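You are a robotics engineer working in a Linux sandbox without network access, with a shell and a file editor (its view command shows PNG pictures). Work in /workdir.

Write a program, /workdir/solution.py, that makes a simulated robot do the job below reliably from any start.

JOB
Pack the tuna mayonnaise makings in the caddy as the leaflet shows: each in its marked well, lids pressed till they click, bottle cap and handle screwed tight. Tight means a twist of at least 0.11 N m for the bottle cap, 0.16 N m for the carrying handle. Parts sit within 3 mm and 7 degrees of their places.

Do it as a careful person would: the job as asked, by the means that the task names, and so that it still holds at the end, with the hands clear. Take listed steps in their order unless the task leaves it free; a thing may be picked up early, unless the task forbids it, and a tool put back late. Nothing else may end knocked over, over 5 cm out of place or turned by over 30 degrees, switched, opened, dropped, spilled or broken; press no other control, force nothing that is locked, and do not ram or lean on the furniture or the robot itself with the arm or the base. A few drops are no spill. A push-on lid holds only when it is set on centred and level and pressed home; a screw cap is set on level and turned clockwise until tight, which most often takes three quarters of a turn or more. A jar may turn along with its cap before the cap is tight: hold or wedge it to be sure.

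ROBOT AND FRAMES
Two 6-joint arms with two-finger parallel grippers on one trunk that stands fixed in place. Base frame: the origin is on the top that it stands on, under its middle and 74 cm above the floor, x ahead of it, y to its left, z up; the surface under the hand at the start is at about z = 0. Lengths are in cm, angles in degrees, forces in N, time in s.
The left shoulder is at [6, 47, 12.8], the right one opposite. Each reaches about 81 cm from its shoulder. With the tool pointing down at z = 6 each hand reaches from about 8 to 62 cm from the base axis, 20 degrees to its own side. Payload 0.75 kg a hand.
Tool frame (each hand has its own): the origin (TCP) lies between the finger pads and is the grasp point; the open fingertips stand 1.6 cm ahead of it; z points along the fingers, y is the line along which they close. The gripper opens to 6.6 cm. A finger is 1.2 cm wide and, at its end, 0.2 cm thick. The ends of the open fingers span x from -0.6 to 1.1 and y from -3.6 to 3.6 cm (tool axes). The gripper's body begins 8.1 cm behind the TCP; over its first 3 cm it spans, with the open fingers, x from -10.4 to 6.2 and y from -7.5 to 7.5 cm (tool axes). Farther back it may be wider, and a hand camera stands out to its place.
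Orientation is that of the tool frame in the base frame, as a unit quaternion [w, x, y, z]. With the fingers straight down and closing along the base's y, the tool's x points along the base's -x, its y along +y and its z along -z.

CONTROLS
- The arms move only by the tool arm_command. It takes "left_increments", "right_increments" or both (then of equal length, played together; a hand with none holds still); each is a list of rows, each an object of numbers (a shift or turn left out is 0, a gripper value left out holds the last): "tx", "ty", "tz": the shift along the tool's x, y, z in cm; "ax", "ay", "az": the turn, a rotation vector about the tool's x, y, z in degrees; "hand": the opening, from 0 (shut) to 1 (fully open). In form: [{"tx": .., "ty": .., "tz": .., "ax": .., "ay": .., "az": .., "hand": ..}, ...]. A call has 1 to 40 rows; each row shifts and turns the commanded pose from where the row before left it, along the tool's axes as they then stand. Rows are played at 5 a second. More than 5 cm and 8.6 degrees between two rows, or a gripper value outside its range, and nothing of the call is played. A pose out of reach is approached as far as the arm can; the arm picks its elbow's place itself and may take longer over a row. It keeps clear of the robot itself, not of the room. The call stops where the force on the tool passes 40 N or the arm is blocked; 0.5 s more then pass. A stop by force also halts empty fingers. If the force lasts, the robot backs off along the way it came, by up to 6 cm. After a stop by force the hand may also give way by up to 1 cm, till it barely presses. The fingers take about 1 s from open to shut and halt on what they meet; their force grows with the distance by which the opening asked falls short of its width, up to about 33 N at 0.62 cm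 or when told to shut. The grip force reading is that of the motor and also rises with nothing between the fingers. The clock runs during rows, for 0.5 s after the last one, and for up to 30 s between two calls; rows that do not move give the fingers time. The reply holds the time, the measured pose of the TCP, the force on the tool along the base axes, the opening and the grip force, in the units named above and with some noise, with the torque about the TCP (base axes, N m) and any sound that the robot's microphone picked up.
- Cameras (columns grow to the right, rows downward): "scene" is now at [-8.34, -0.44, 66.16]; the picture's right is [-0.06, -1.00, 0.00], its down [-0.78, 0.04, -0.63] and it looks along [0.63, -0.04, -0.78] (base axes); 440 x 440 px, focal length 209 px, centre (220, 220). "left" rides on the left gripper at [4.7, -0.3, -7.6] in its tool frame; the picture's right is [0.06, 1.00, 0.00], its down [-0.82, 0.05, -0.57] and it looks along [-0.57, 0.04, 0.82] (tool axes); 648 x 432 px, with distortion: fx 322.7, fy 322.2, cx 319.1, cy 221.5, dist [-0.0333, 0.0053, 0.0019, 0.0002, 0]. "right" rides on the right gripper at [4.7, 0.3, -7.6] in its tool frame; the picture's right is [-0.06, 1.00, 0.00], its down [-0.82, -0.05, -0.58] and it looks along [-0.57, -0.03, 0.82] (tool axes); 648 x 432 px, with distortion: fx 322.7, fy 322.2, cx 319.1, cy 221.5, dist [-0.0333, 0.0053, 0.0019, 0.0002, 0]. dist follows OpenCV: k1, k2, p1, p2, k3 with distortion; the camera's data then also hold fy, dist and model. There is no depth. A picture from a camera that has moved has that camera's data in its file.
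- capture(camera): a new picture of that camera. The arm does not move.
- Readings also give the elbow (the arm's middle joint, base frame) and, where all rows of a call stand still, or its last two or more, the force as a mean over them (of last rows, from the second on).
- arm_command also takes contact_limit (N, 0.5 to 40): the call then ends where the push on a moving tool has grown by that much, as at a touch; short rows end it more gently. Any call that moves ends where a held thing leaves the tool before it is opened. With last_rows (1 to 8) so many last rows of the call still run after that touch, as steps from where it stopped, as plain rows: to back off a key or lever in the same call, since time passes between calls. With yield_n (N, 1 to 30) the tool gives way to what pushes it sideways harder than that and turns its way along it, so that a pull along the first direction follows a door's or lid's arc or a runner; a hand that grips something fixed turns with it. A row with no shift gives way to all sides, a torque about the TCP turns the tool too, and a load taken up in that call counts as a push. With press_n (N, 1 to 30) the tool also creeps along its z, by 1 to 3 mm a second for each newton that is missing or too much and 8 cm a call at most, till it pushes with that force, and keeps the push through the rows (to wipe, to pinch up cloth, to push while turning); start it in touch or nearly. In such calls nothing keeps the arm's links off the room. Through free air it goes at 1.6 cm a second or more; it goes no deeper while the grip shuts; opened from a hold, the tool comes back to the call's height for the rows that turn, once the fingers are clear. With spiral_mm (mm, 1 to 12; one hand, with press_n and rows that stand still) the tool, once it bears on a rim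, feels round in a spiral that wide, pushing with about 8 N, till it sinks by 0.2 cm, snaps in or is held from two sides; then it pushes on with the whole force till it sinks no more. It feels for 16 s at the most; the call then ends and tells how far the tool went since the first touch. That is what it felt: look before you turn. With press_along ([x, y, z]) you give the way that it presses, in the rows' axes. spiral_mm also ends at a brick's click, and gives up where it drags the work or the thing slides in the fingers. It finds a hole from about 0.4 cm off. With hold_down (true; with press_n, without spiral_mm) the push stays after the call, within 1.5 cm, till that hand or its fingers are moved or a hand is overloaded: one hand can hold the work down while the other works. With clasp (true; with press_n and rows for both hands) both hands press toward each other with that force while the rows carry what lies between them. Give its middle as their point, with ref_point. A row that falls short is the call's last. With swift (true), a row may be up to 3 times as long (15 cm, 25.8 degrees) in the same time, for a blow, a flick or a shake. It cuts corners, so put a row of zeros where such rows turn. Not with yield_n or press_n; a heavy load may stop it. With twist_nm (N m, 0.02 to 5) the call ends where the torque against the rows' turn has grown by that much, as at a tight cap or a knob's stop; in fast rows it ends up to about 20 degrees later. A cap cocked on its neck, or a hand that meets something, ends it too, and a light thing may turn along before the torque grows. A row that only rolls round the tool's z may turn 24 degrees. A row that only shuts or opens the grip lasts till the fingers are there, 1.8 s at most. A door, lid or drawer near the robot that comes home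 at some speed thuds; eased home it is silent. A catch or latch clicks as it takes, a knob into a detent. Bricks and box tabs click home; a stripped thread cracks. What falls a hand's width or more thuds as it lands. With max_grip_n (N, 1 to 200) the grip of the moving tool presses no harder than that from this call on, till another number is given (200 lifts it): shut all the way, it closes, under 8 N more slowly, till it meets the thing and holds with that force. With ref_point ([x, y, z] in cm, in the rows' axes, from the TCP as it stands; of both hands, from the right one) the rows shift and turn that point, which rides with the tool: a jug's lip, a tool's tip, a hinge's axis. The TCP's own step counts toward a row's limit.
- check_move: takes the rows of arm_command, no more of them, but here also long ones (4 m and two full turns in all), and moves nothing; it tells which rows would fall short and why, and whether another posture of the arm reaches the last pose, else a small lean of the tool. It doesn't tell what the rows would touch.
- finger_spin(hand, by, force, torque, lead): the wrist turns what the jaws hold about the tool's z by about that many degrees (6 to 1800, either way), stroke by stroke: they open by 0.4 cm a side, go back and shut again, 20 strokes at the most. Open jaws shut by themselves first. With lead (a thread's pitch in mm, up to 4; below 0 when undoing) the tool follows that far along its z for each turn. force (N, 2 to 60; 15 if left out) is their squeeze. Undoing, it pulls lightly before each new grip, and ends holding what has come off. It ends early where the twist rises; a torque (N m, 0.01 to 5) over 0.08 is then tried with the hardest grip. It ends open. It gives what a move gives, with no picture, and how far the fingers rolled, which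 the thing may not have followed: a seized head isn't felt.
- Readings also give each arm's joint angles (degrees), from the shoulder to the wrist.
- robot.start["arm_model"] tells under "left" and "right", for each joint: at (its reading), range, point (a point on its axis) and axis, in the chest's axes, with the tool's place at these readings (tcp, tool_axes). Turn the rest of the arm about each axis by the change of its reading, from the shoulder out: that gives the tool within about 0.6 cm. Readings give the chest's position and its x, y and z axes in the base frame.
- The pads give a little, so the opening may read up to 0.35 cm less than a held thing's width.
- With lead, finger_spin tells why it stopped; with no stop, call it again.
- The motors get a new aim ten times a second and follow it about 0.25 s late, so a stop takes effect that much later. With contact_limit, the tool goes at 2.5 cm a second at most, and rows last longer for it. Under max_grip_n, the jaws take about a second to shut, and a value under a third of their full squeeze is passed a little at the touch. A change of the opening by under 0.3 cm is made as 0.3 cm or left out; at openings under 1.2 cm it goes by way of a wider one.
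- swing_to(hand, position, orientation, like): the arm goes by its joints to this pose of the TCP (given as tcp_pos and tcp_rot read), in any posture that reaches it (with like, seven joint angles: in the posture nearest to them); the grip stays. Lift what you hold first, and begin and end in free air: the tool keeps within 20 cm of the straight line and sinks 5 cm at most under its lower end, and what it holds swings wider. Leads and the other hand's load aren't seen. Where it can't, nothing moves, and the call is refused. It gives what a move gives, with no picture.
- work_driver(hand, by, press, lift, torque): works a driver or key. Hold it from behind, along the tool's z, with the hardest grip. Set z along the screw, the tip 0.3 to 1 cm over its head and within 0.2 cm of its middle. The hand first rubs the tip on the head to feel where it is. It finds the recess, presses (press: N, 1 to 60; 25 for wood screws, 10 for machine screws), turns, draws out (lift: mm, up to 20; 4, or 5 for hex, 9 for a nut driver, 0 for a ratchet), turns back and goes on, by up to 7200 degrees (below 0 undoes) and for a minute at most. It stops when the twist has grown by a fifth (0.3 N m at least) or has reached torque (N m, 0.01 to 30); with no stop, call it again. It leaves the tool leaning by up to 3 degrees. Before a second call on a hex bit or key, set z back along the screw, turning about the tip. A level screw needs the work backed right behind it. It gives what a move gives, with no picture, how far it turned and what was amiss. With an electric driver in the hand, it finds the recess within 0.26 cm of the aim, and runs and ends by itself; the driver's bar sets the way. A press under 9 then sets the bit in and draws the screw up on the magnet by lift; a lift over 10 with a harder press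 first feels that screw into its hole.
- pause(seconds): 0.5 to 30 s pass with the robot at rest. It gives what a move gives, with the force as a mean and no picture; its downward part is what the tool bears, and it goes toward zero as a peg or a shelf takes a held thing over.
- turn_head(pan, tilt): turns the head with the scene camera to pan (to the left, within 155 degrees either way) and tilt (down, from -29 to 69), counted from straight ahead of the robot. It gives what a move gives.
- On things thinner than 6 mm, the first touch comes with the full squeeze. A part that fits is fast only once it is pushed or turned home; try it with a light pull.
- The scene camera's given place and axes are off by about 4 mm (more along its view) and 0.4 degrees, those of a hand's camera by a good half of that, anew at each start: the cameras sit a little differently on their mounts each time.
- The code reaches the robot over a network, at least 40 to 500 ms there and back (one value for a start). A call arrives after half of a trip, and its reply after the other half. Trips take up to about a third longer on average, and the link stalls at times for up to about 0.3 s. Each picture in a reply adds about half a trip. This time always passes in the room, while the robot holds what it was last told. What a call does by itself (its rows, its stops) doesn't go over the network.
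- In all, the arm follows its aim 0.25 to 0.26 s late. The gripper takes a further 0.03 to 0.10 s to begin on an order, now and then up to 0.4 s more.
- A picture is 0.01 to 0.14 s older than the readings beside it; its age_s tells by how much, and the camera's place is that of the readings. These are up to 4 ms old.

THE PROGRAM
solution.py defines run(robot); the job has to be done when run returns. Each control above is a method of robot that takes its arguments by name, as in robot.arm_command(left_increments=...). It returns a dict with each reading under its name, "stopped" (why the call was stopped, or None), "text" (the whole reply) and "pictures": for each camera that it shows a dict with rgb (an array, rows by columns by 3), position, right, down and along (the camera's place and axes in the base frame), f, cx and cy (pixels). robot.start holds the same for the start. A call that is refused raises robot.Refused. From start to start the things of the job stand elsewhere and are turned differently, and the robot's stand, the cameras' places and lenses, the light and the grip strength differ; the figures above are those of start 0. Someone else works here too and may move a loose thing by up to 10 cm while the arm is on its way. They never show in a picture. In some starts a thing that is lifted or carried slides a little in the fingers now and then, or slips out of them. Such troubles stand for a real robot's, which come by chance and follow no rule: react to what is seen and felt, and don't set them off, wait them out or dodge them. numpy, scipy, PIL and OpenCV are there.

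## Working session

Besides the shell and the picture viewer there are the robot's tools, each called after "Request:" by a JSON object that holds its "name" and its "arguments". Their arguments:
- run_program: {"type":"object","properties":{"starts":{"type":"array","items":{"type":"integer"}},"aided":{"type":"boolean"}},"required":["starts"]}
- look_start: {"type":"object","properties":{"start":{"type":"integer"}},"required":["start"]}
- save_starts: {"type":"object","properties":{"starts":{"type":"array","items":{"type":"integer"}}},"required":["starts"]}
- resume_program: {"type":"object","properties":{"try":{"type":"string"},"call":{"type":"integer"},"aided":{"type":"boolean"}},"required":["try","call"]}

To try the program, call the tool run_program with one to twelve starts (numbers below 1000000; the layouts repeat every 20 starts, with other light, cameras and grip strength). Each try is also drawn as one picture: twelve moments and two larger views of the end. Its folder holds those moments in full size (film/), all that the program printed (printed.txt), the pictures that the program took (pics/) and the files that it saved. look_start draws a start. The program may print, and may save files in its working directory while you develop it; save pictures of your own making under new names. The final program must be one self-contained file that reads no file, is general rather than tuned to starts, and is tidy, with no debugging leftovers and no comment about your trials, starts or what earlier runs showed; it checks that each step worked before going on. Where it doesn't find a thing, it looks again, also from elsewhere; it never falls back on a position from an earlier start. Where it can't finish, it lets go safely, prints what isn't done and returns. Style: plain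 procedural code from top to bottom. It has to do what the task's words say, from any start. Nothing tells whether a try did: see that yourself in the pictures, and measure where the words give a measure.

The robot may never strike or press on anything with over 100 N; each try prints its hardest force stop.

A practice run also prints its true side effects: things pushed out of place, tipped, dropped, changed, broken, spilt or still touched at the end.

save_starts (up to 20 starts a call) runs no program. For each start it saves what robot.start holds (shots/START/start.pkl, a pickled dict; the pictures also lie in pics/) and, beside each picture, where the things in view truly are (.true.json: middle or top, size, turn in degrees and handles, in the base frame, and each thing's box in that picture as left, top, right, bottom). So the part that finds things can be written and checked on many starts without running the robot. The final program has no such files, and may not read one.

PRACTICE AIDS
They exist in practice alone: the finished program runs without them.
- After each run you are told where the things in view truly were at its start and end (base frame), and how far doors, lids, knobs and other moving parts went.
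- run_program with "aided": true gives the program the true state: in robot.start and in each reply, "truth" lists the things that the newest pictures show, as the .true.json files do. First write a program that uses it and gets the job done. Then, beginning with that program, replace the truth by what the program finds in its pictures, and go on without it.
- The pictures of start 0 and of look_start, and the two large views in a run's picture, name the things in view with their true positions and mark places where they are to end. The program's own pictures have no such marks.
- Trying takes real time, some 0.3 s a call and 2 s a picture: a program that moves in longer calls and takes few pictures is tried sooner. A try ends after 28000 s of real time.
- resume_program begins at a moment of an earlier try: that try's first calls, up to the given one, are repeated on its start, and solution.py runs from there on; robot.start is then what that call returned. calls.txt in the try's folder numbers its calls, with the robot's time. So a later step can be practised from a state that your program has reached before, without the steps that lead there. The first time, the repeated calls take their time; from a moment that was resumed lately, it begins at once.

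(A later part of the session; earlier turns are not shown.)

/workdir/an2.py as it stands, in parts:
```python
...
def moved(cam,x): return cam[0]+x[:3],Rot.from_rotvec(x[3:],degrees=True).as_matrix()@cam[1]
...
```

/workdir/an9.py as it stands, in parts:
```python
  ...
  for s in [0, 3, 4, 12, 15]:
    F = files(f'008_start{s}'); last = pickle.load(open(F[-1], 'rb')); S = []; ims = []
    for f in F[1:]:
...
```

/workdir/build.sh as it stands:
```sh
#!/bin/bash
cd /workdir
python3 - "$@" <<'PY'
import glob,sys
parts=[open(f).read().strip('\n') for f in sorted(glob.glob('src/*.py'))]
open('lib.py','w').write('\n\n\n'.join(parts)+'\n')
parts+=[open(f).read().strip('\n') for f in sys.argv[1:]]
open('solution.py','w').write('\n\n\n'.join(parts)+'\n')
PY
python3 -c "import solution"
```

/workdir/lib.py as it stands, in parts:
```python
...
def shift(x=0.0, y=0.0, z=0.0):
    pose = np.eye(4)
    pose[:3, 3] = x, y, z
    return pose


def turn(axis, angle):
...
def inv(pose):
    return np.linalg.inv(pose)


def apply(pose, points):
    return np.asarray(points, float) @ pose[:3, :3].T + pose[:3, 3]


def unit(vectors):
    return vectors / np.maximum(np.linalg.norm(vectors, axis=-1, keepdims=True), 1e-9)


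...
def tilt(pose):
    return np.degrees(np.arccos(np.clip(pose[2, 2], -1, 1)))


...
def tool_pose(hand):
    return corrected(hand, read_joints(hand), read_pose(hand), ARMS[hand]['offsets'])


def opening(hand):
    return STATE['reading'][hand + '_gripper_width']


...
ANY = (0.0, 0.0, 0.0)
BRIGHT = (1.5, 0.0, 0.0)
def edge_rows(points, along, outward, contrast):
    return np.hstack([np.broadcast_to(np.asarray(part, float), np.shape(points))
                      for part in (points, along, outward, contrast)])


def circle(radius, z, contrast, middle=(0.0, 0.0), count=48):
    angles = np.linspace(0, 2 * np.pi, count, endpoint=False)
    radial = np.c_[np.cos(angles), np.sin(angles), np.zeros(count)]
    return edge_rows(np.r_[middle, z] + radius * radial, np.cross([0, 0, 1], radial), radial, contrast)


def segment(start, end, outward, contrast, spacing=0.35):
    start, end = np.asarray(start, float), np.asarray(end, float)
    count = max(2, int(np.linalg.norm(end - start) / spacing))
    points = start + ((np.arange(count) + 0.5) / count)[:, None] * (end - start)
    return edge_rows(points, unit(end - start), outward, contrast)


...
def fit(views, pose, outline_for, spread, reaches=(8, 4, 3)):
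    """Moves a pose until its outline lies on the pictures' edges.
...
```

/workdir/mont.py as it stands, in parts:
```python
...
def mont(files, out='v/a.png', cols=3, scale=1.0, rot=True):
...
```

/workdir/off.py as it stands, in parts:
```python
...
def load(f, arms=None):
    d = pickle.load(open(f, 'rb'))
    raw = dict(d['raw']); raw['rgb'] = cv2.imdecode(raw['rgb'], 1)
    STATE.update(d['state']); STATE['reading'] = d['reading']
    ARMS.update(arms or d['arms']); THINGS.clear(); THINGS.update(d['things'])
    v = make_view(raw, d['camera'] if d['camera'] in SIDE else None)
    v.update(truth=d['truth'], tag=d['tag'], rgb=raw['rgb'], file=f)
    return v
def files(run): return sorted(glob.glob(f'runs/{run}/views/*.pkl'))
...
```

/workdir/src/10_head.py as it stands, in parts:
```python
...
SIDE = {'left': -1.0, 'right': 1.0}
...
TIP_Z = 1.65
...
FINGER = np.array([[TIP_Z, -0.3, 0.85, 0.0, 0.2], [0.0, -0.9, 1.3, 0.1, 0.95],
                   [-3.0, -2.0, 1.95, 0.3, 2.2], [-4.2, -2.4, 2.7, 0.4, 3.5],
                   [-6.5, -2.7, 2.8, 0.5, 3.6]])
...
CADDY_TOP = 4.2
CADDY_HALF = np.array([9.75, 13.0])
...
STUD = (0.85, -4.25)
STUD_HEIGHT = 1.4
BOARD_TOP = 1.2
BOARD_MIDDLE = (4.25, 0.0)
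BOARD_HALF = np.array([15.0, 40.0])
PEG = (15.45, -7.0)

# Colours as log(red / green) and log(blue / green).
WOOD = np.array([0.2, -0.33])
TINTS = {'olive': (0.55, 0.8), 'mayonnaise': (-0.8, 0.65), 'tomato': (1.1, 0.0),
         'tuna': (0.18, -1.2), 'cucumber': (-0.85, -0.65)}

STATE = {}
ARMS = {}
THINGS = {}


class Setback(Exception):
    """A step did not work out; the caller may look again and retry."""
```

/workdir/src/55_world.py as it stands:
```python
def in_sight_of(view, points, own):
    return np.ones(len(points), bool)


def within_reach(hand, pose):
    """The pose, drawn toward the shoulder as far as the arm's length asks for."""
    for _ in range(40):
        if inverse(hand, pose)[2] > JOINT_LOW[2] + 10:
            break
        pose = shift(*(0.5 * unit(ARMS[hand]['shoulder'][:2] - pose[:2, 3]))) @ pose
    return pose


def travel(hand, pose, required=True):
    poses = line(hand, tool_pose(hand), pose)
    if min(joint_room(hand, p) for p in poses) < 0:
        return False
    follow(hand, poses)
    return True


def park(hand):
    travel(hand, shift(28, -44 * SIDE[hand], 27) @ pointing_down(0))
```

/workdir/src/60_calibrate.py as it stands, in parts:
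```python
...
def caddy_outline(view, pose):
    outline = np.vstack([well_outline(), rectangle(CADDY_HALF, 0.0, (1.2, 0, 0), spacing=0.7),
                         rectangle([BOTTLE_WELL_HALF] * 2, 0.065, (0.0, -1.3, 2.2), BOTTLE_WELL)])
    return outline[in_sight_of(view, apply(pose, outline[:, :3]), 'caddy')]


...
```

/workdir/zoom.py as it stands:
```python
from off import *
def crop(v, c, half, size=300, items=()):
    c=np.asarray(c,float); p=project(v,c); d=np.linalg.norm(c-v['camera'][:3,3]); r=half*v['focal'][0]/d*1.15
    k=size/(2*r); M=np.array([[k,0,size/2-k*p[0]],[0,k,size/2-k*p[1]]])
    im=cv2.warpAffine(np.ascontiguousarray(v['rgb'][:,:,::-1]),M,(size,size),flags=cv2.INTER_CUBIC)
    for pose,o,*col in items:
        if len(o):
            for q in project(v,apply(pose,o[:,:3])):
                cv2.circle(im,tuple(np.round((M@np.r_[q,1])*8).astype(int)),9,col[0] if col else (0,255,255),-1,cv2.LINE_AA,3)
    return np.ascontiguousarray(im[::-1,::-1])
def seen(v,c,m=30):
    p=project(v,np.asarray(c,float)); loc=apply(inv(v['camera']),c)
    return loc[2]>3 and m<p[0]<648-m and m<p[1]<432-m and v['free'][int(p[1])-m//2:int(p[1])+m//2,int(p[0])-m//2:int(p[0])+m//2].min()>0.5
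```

View /workdir/runs/008_start3/film.png

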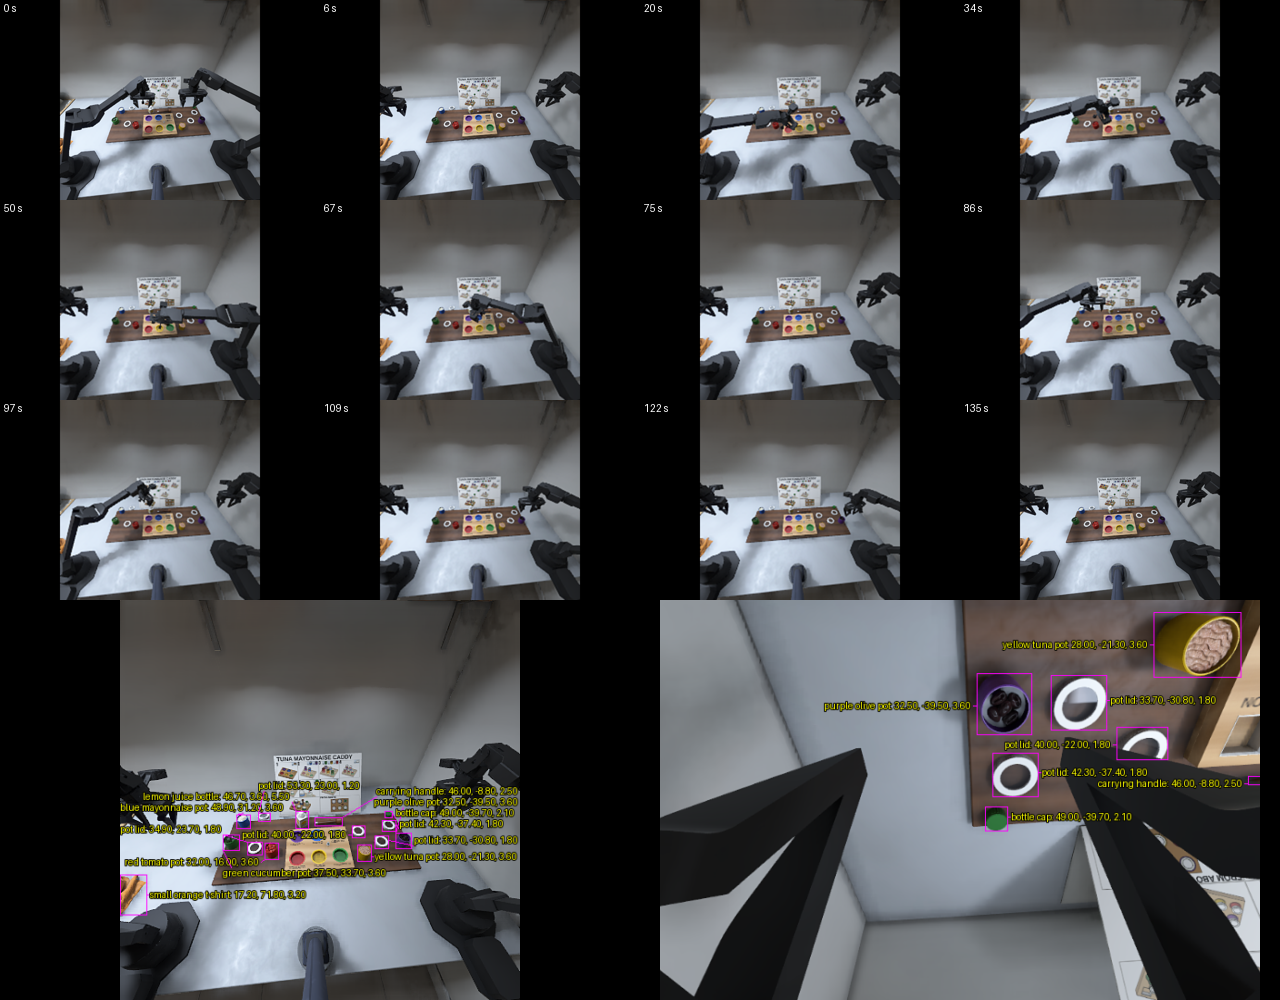

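```bash
cd /workdir && python3 - <<'E'
import json,glob
for s in range(20):
    for f in glob.glob(f'shots/{s}/**/*scene.true.json',recursive=True):
        j=json.load(open(f)); j=j if isinstance(j,list) else j.get('things',j)
        print(s,[(t['name'][:9],t['centre'],t['yaw']) for t in j if not any(k in t['name'] for k in ('pot','bottle','handle'))])
E
cat > src/45_world.py <<'E'
# ---------------------------------------------------------------- what stands where

def solids(without=()):
    """All known solids but the named ones: their names, their frames and their sizes."""
    caddy = STATE['caddy']
    table = caddy @ shift(z=-CADDY_TOP)
    listed = [('table', table, (200, 200, 0, -10, 0)),
              ('board', table @ shift(*BOARD_MIDDLE), (*BOARD_HALF, 0, -1, BOARD_TOP)),
              ('caddy', table, (*CADDY_HALF, 0.3, 0, CADDY_TOP)),
              ('stud', caddy @ shift(*STUD), (0.6, 0.6, 0.6, -1, STUD_HEIGHT)),
              ('peg', table @ shift(*PEG), (0.35, 0.35, 0.35, 0, PEG_TOP)),
              ('leaflet', table @ shift(LEAFLET_FOOT) @ turn('y', LEAFLET_LEAN) @ shift(3), LEAFLET),
              ('mast', np.eye(4), (3.0, 3.0, 3.0, 0, 70)), ('mast', np.eye(4), (6.0, 6.0, 6.0, 0, 2))]
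    for name, thing in THINGS.items():
        listed += [(name, pose_of(name), solid) for solid in SHAPES[thing['kind']]]
    for hand in SIDE:
        tool = tool_pose(hand)
        listed += [(hand, tool @ shift(-2.1), (8.3, 7.5, 0.5, -16, -8.1)), (hand, tool, (3.5, 3.5, 2, -24, -8))]
    names, frames, sizes = zip(*(solid for solid in listed if solid[0] not in without))
    return np.array(names), inv(np.array(frames)).astype(np.float32), np.array(sizes, np.float32)


def pose_of(name):
    for hand, arm in ARMS.items():
        if arm['held'] == name:
            return tool_pose(hand) @ arm['grip']
    return THINGS[name]['pose']


def distances(points, world):
    """How far each point is outside each solid: an array of solids by points."""
    _, frames, sizes = world
    x, y, z = (frames[:, :3, :3] @ np.asarray(points, np.float32).T + frames[:, :3, 3:]).transpose(1, 0, 2)
    half_x, half_y, corner, low, high = sizes.T[:, :, None]

    def joined(a, b):
        return np.hypot(np.maximum(a, 0), np.maximum(b, 0)) + np.minimum(np.maximum(a, b), 0)

    return joined(joined(np.abs(x) - half_x + corner, np.abs(y) - half_y + corner) - corner,
                  np.maximum(low - z, z - high))


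def in_sight_of(view, points):
    """Which of these points no solid hides from the view's camera."""
    rays = view['camera'][:3, 3] - points
    steps = np.r_[0.3, 0.6, np.arange(1.0, 14.0, 0.7)]
    along = points[:, None] + unit(rays)[:, None] * steps[:, None]
    depth = distances(along.reshape(-1, 3), solids(('left', 'right', 'leaflet'))).min(0).reshape(len(points), -1)
    central = -unit(rays) @ view['camera'][:3, 2] > 0.55
    return central & (depth > np.interp(steps, (0.3, 2.0, 4.0), (-0.1, -0.05, 0.15))).all(1)


def perimeter(solid, spacing):
    """Points round a solid's cross-section, and their outward normals."""
    half_x, half_y, corner = solid[:3]
    points, normals = [], []
    for quarter, signs in enumerate(np.array([[1, 1], [-1, 1], [-1, -1], [1, -1]])):
        middle = signs * (half_x - corner, half_y - corner)
        count = max(3, int(corner * np.pi / 2 / spacing))
        angles = (quarter + (np.arange(count) + 0.5) / count) * np.pi / 2
        normals += list(np.c_[np.cos(angles), np.sin(angles)])
        points += list(middle + corner * np.array(normals[-count:]))
        ahead = np.round([-np.sin(quarter * np.pi / 2), np.cos(quarter * np.pi / 2)])
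        onward = np.array([-ahead[1], ahead[0]])
        for length in np.arange(spacing / 2, -2 * middle @ onward, spacing):
            points.append(middle + corner * ahead + length * onward)
            normals.append(ahead)
    return np.pad(points, ((0, 0), (0, 1))), np.pad(normals, ((0, 0), (0, 1)))


def skin(kind):
    """Points on a part's surface."""
    return np.vstack([perimeter(solid, 1.2)[0] + (0, 0, z) for solid in SHAPES[kind]
                      for z in np.linspace(solid[3], solid[4], 2 + int((solid[4] - solid[3]) / 1.6))])


def hand_points(width):
    """Points on the gripper at this opening."""
    points = []
    for z in (TIP_Z, 1.1, 0.5, 0.0, -0.8, -1.6, -2.4, -3.3, -4.2, -5.4, -6.5):
        x0, x1, y0, y1 = (np.interp(-z, -FINGER[:, 0], column) for column in FINGER[:, 1:].T)
        points += [(x, side * (width / 2 + y), z) for side in (-1, 1) for y in (y0, y1)
                   for x in np.linspace(x0, x1, 3)]
    xs, ys = np.linspace(-10.4, 6.2, 9), np.linspace(-7.5, 7.5, 8)
    points += [(x, y, -8.1) for x in xs for y in ys]
    points += [(x, y, z) for x in xs for y in ys for z in (-11, -14) if x in xs[[0, -1]] or y in ys[[0, -1]]]
    points += [(x, y, z) for x in (-3.5, 3.5) for y in (-3.5, 3.5) for z in (-17, -20, -23)]
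    return np.array(points)


def room(points, world):
    """The least distance from these points to any solid."""
    return float(distances(points.reshape(-1, 3), world).min())
E
cat > src/52_parts.py <<'E'
# ---------------------------------------------------------------- the parts' outlines

def solid_outline(solid, eye, rim, crease=None, ends=(True, True), spacing=0.3):
    """The silhouette of a solid seen from the eye, and the crease round the end that faces it."""
    low, high = solid[3:]
    points, normals = perimeter(solid, spacing)
    facing = ((eye - points) * normals).sum(1) > 0
    up = np.array([0.0, 0.0, 1.0])
    rows = []
    for z, outward, seen, wanted in ((low, -up, eye[2] < low, ends[0]), (high, up, eye[2] > high, ends[1])):
        along = np.cross(up, normals)
        if wanted:
            rows.append(edge_rows(points + z * up, along, normals + outward, rim)[facing != seen])
        if wanted and seen and crease is not None:
            rows.append(edge_rows(points + z * up, along, normals - outward, crease)[facing])
    points, normals = perimeter(solid, 0.05)
    facing = ((eye - points) * normals).sum(1) > 0
    for k in np.flatnonzero(facing != np.roll(facing, 1)):
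        rows.append(segment(points[k] + low * up, points[k] + high * up, normals[k], rim, spacing))
    return np.vstack([np.zeros((0, 12))] + rows)


def lemon_outline(eye):
    """The lemons on the faces of the bottle that are turned to the eye."""
    angles = np.linspace(0, 2 * np.pi, 28, endpoint=False)
    angles = angles[np.abs(np.sin(angles)) > 0.3]
    cos, sin, zero = np.cos(angles), np.sin(angles), 0 * angles
    middle = np.array([SHAPES['bottle'][0][0], 0.0, LEMON[0]])
    face = edge_rows(middle + np.c_[zero, LEMON[1] * cos, LEMON[2] * sin], np.c_[zero, -LEMON[1] * sin, LEMON[2] * cos],
                     np.c_[zero, cos, sin], (0.0, 0.0, -0.8))
    rows = [np.zeros((0, 12))]
    for quarter in (turn('z', angle)[:3, :3] for angle in range(0, 360, 90)):
        if unit(eye - quarter @ middle) @ quarter[:, 0] > 0.25:
            rows.append(np.hstack([face[:, k:k + 3] @ quarter.T for k in (0, 3, 6)] + [face[:, 9:]]))
    return np.vstack(rows)


def part_outline(name, eye):
    """The edges that a part shows to an eye at this place in the part's frame."""
    kind = THINGS[name]['kind']
    shape = SHAPES[kind]
    if kind == 'pot':
        return solid_outline(shape[0], eye, ANY, ANY)
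    if kind == 'lid':
        window = circle(LID_WINDOW, shape[0][4] * (eye[2] > 0), np.negative(BRIGHT), count=36)
        return np.vstack([solid_outline(shape[0], eye, ANY, BRIGHT), window])
    if kind == 'cap':
        return solid_outline(shape[0], eye, ANY, BRIGHT, spacing=0.2)
    if kind == 'bottle':
        return np.vstack([solid_outline(shape[0], eye, ANY, ANY), lemon_outline(eye),
                          solid_outline(shape[2], eye, ANY, ANY, ends=(False, True), spacing=0.2)])
    return np.vstack([solid_outline(shape[0], eye, ANY, ends=(True, False), spacing=0.2),
                      solid_outline(shape[1], eye, ANY, ends=(False, False)),
                      solid_outline(shape[3], eye, ANY, ends=(False, True), spacing=0.2)])


def fit_part(name, views, pose, spread, reaches=(8, 4, 3)):
    """Fits a part's outline to the pictures, leaving out the edges that something hides."""
    def visible_outline(view, trial):
        outline = part_outline(name, apply(inv(trial), view['camera'][:3, 3]))
        return outline[in_sight_of(view, apply(trial, outline[:, :3]), (name, trial))]

    return fit(views, pose, visible_outline, spread, reaches)
E
python3 - <<'E'
import re
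p='/workdir/src/10_head.py'; s=open(p).read()
s=s.replace("PEG = (15.45, -7.0)\n","""PEG = (15.45, -7.0)
PEG_TOP = 2.8
LEAFLET_FOOT = 21.0
LEAFLET_LEAN = 35.0
LEAFLET = (3.0, 24.0, 0.0, 0.0, 33.0)

# The parts as stacks of solids: half widths in x and y, corner radius, bottom and top.
SHAPES = {'pot': [(2.4, 2.4, 2.4, 0.0, 4.8)],
          'lid': [(2.8, 2.8, 2.8, 0.0, 1.2)],
          'cap': [(1.5, 1.5, 1.5, 0.0, 1.7)],
          'bottle': [(2.1, 2.1, 0.3, 0.0, 6.0), (1.5, 1.5, 1.5, 6.0, 7.0), (1.1, 1.1, 1.1, 7.0, 8.5)],
          'handle': [(0.85, 0.85, 0.85, 0.0, 1.4), (0.85, 0.85, 0.85, 1.4, 9.8),
                     (1.2, 1.2, 1.2, 9.8, 10.6), (1.6, 1.6, 1.6, 10.6, 13.0)]}
LID_WINDOW = 1.8
LEMON = (3.0, 1.4, 0.9)  # its height on the bottle, half width and half height
""")
open(p,'w').write(s)
p='/workdir/src/45_world.py'; s=open(p).read()
s=s.replace('''def solids(without=()):
    """All known solids but the named ones: their names, their frames and their sizes."""''','''def solids(without=(), moved=(None, None)):
    """All known solids but the named ones, with one part moved: their names, frames and sizes."""''')
s=s.replace("listed += [(name, pose_of(name), solid) for solid in SHAPES[thing['kind']]]","pose = moved[1] if name == moved[0] else pose_of(name)\n        listed += [(name, pose, solid) for solid in SHAPES[thing['kind']] if pose is not None]")
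s=s.replace("def in_sight_of(view, points):","def in_sight_of(view, points, moved=(None, None)):")
s=s.replace("    depth = distances(along.reshape(-1, 3), solids(('left', 'right', 'leaflet'))).min(0).reshape(len(points), -1)\n","    world = solids(('table', 'board', 'leaflet', 'left', 'right'), moved)\n    depth = distances(along.reshape(-1, 3), world).min(0).reshape(len(points), len(steps))\n")
open(p,'w').write(s)
p='/workdir/src/55_world.py'; s=open(p).read()
s=s[s.index('def within_reach'):]
open('/workdir/src/55_travel.py','w').write(s)
import os; os.remove(p)
p='/workdir/src/60_calibrate.py'; s=open(p).read()
s=s.replace(", 'caddy')]",")]")
open(p,'w').write(s)
E
./build.sh
cat >> off.py <<'E'
def kind_of(n): return 'pot' if n.endswith(' pot') else {'pot lid':'lid','bottle cap':'cap','lemon juice bottle':'bottle','carrying handle':'handle'}.get(n)
E
cat > an11.py <<'E'
from zoom import *
from off import kind_of
import collections
DATA=[]
for s in (0,3,4,12,15):
    F=files(f'008_start{s}'); last=pickle.load(open(F[-1],'rb'))
    V=[load(f,last['arms']) for f in F[1:]]; STATE['caddy']=C=last['state']['caddy']; M=C@inv(shift(31.75,-3,4.2))
    T={(t['name'],tuple(t['centre'])):t for v in V for t in v['truth']}
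    for t in T.values():
        k=kind_of(t['name'])
        if not k: continue
        c=apply(M,t['centre']); h=t['size'][2]
        vs=sorted([v for v in V if seen(v,c,30)],key=lambda v:np.linalg.norm(v['camera'][:3,3]-c))[:1]
        if not vs: continue
        name=t['name'].split()[1] if k=='pot' else k
        THINGS.clear(); THINGS[name]={'kind':k,'pose':None}
        best=None
        for az in ([0] if t['tilt']==0 else range(0,360,10 if k!='lid' else 90)):
            P=shift(*c)@(turn('z',t['yaw']) if t['tilt']==0 else turn('z',az)@turn('y',t['tilt']))@shift(z=-h/2)
            r=fit_part(name,vs,P,(.5,.5,.5,*([1,1] if t['tilt']==0 else [6,6]),4),(12,6,3,3))
            if best is None or r['agree']>best['agree']: best=r
        v=vs[0]; o=part_outline(name,apply(inv(best['pose']),v['camera'][:3,3])); o=o[in_sight_of(v,apply(best['pose'],o[:,:3]),(name,best['pose']))]
        im=crop(v,apply(best['pose'],[0,0,h/2]),{'bottle':5,'handle':7,'cap':2.5}.get(k,3.8),380,[(best['pose'],o)])
        cv2.putText(im,'%d %s %.2f'%(s,name,best['share']),(5,16),0,0.5,(0,255,255),1)
        DATA.append((k,s,im)); print(s,name,best['agree'],'%.2f'%best['share'],apply(best['pose'],[0,0,h/2])-c,'%.1f'%tilt(best['pose']))
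out=[]
for k,n in (('bottle',5),('handle',5),('pot',4),('lid',4),('cap',2)): out+=[d[2] for d in DATA if d[0]==k][:n]
mont(out,'v/a.png',5)
E
time python3 an11.py
```

```text
0 [('wooden ca', [31.7, -3.0, 3.4], -90.0), ('makings b', [36.0, -3.0, 1.4], -90.0), ('caddy lea', [63.0, -3.0, 13.3], -90.0)]
1 [('wooden ca', [31.8, -3.0, 3.4], -90.0), ('makings b', [36.0, -3.0, 1.4], -90.0), ('caddy lea', [63.0, -3.0, 13.3], -90.0)]
2 [('wooden ca', [31.8, -3.0, 3.4], -90.0), ('makings b', [36.0, -3.0, 1.4], -90.0), ('caddy lea', [63.0, -3.0, 13.3], -90.0)]
3 [('wooden ca', [31.8, -3.0, 3.4], -90.0), ('makings b', [36.0, -3.0, 1.4], -90.0), ('caddy lea', [62.6, -5.8, 13.3], -91.0)]
4 [('wooden ca', [31.8, -3.0, 3.4], -90.0), ('makings b', [36.0, -3.0, 1.4], -90.0), ('caddy lea', [63.0, -3.0, 13.3], -90.0)]
5 [('wooden ca', [31.7, -8.0, 3.4], -90.0), ('makings b', [36.0, -8.0, 1.4], -90.0), ('caddy lea', [63.0, -8.0, 13.3], -90.0)]
6 [('wooden ca', [31.7, -3.0, 3.4], -90.0), ('makings b', [36.0, -3.0, 1.4], -90.0), ('caddy lea', [63.0, -3.0, 13.3], -90.0)]
7 [('wooden ca', [31.7, -3.0, 3.4], -90.0), ('makings b', [36.0, -3.0, 1.4], -90.0), ('caddy lea', [63.2, -3.6, 13.3], -90.0)]
8 [('wooden ca', [31.7, -3.0, 3.4], -90.0), ('makings b', [36.0, -3.0, 1.4], -90.0), ('caddy lea', [63.0, -3.0, 13.3], -90.0)]
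9 [('wooden ca', [31.7, -3.0, 3.4], -90.0), ('makings b', [36.0, -3.0, 1.4], -90.0), ('caddy lea', [63.0, -3.0, 13.3], -90.0)]
10 [('wooden ca', [31.8, -3.0, 3.4], -90.0), ('makings b', [36.0, -3.0, 1.4], -90.0), ('caddy lea', [63.0, -3.0, 13.3], -90.0)]
11 [('wooden ca', [31.7, -3.0, 3.4], -90.0), ('makings b', [36.0, -3.0, 1.4], -90.0), ('caddy lea', [63.0, -3.0, 13.3], -90.0)]
12 [('wooden ca', [31.7, -3.0, 3.4], -90.0), ('makings b', [36.0, -3.0, 1.4], -90.0), ('caddy lea', [63.0, -3.0, 13.3], -90.0)]
13 [('wooden ca', [31.7, -3.0, 3.4], -90.0), ('makings b', [36.0, -3.0, 1.4], -90.0), ('caddy lea', [63.0, -3.0, 13.3], -90.0)]
14 [('wooden ca', [31.8, -3.0, 3.4], -90.0), ('makings b', [36.0, -3.0, 1.4], -90.0), ('caddy lea', [63.0, -3.0, 13.3], -90.0)]
15 [('wooden ca', [31.8, -3.0, 3.4], -90.0), ('makings b', [36.0, -3.0, 1.4], -90.0), ('caddy lea', [63.0, -3.0, 13.3], -90.0)]
16 [('wooden ca', [31.8, -3.0, 3.4], -90.0), ('makings b', [36.0, -3.0, 1.4], -90.0), ('caddy lea', [63.0, -3.0, 13.3], -90.0)]
17 [('wooden ca', [31.7, -8.0, 3.4], -90.0), ('makings b', [36.0, -8.0, 1.4], -90.0), ('caddy lea', [63.0, -8.0, 13.3], -90.0)]
18 [('wooden ca', [31.7, -3.0, 3.4], -90.0), ('makings b', [36.0, -3.0, 1.4], -90.0), ('caddy lea', [63.0, -3.0, 13.3], -90.0)]
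19 [('wooden ca', [31.7, -8.0, 3.4], -90.0), ('makings b', [36.0, -8.0, 1.4], -90.0), ('caddy lea', [63.3, -9.5, 13.3], -90.0)]
0 tomato 80 0.81 [ 0.16 -0.21 -0.73] 0.6
0 tuna 70 0.71 [-0.05 -0.04 -0.86] 0.1
0 cucumber 75 0.77 [ 0.16  0.   -0.52] 0.3
0 olive 72 0.73 [ 0.07  0.07 -0.94] 0.9
0 mayonnaise 78 0.79 [ 0.08 -0.01 -0.09] 0.5
0 bottle 95 0.59 [ 0.14 -0.02 -0.22] 90.4
0 lid 85 0.71 [-0.09 -0.09 -0.13] 0.1
0 lid 87 0.73 [-0.21 -0.14 -0.2 ] 0.2
0 lid 68 0.57 [0.03 0.01 0.02] 0.3
0 lid 78 0.64 [ 0.07 -0.02 -0.04] 0.3
0 lid 88 0.73 [-0.16 -0.11 -0.2 ] 0.2
0 cap 50 0.63 [ 0.02  0.05 -0.78] 0.5
0 handle 100 0.83 [ 0.1  -0.01 -0.39] 92.7
3 tomato 65 0.66 [ 0.02 -0.08 -0.77] 0.4
3 tuna 79 0.80 [-0.    0.15 -0.84] 0.3
3 cucumber 63 0.65 [-0.09  0.02 -0.92] 0.6
3 olive 67 0.68 [ 0.   -0.25 -0.69] 0.9
3 mayonnaise 76 0.78 [-0.15  0.19 -0.38] 0.3
3 bottle 112 0.65 [ 0.14 -0.01 -0.51] 1.1
3 lid 78 0.64 [-0.11 -0.11 -0.14] 0.1
3 lid 76 0.63 [-0.35 -0.22 -0.11] 0.2
3 lid 99 0.84 [-0.26  0.18  0.01] 0.3
3 lid 92 0.75 [-0.08  0.21 -0.25] 12.5
3 lid 74 0.61 [-0.26 -0.15 -0.14] 0.2
3 cap 69 0.86 [ 0.01 -0.23 -0.73] 0.2
3 handle 104 0.84 [-0.01 -0.04 -0.29] 87.4
4 tomato 42 0.67 [-0.08 -0.12 -0.65] 0.6
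4 tuna 79 0.80 [ 0.19  0.16 -0.66] 0.1
4 cucumber 65 0.66 [-0.03 -0.1  -0.75] 0.6
4 olive 73 0.73 [ 0.33  0.19 -0.6 ] 0.2
4 mayonnaise 52 0.79 [-0.11 -0.19 -0.35] 1.0
4 bottle 129 0.81 [-0.07  0.04 -0.46] 1.1
4 lid 83 0.68 [0.3  0.11 0.24] 0.2
4 lid 75 0.62 [0.26 0.18 0.26] 0.2
4 lid 87 0.72 [-0.15  0.04 -0.06] 0.3
4 lid 82 0.68 [-0.12  0.07 -0.16] 0.3
4 lid 80 0.66 [0.13 0.17 0.18] 0.2
4 cap 64 0.81 [ 0.35  0.29 -0.65] 0.4
4 handle 90 0.71 [ 0.14 -0.19 -0.36] 88.6
12 tomato 70 0.71 [ 0.02 -0.02 -0.61] 0.7
12 tuna 79 0.79 [ 0.2   0.15 -0.57] 0.1
12 cucumber 79 0.80 [ 0.01 -0.03 -0.65] 0.3
12 olive 76 0.77 [ 0.24  0.18 -0.77] 0.4
12 mayonnaise 76 0.78 [-0.02  0.05 -0.11] 0.6
12 bottle 116 0.67 [-0.03  0.06 -0.39] 0.3
12 lid 101 0.81 [ 0.16  0.11 -0.06] 23.9
12 lid 75 0.62 [0.13 0.   0.02] 0.1
12 lid 95 0.77 [-0.06  0.07 -0.24] 15.8
12 lid 91 0.74 [ 0.    0.04 -0.1 ] 0.3
12 lid 74 0.61 [ 0.12  0.09 -0.  ] 0.1
12 cap 66 0.82 [ 0.34  0.05 -0.6 ] 0.2
12 handle 83 0.75 [ 0.14  0.18 -0.27] 87.9
15 tomato 64 0.65 [-0.06  0.04 -0.88] 0.8
15 tuna 69 0.70 [ 0.11  0.14 -0.95] 0.8
15 cucumber 65 0.66 [-0.03 -0.08 -0.89] 0.4
15 olive 59 0.60 [ 0.12  0.18 -1.01] 0.8
15 mayonnaise 67 0.67 [ 0.07 -0.   -0.16] 0.4
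15 bottle 102 0.66 [-0.08  0.07 -0.45] 1.0
15 lid 71 0.59 [-0.06  0.02 -0.11] 0.2
15 lid 76 0.63 [-0.09  0.06 -0.12] 0.3
15 lid 87 0.73 [-0.17  0.07  0.  ] 0.4
15 lid 87 0.73 [-0.1   0.09 -0.02] 0.4
15 lid 71 0.59 [-0.08  0.   -0.07] 0.2
15 cap 46 0.58 [-0.    0.13 -0.8 ] 0.3
15 handle 99 0.93 [ 0.03  0.03 -0.43] 0.2
real	0m9.957s
user	0m9.298s
sys	0m0.706s
```

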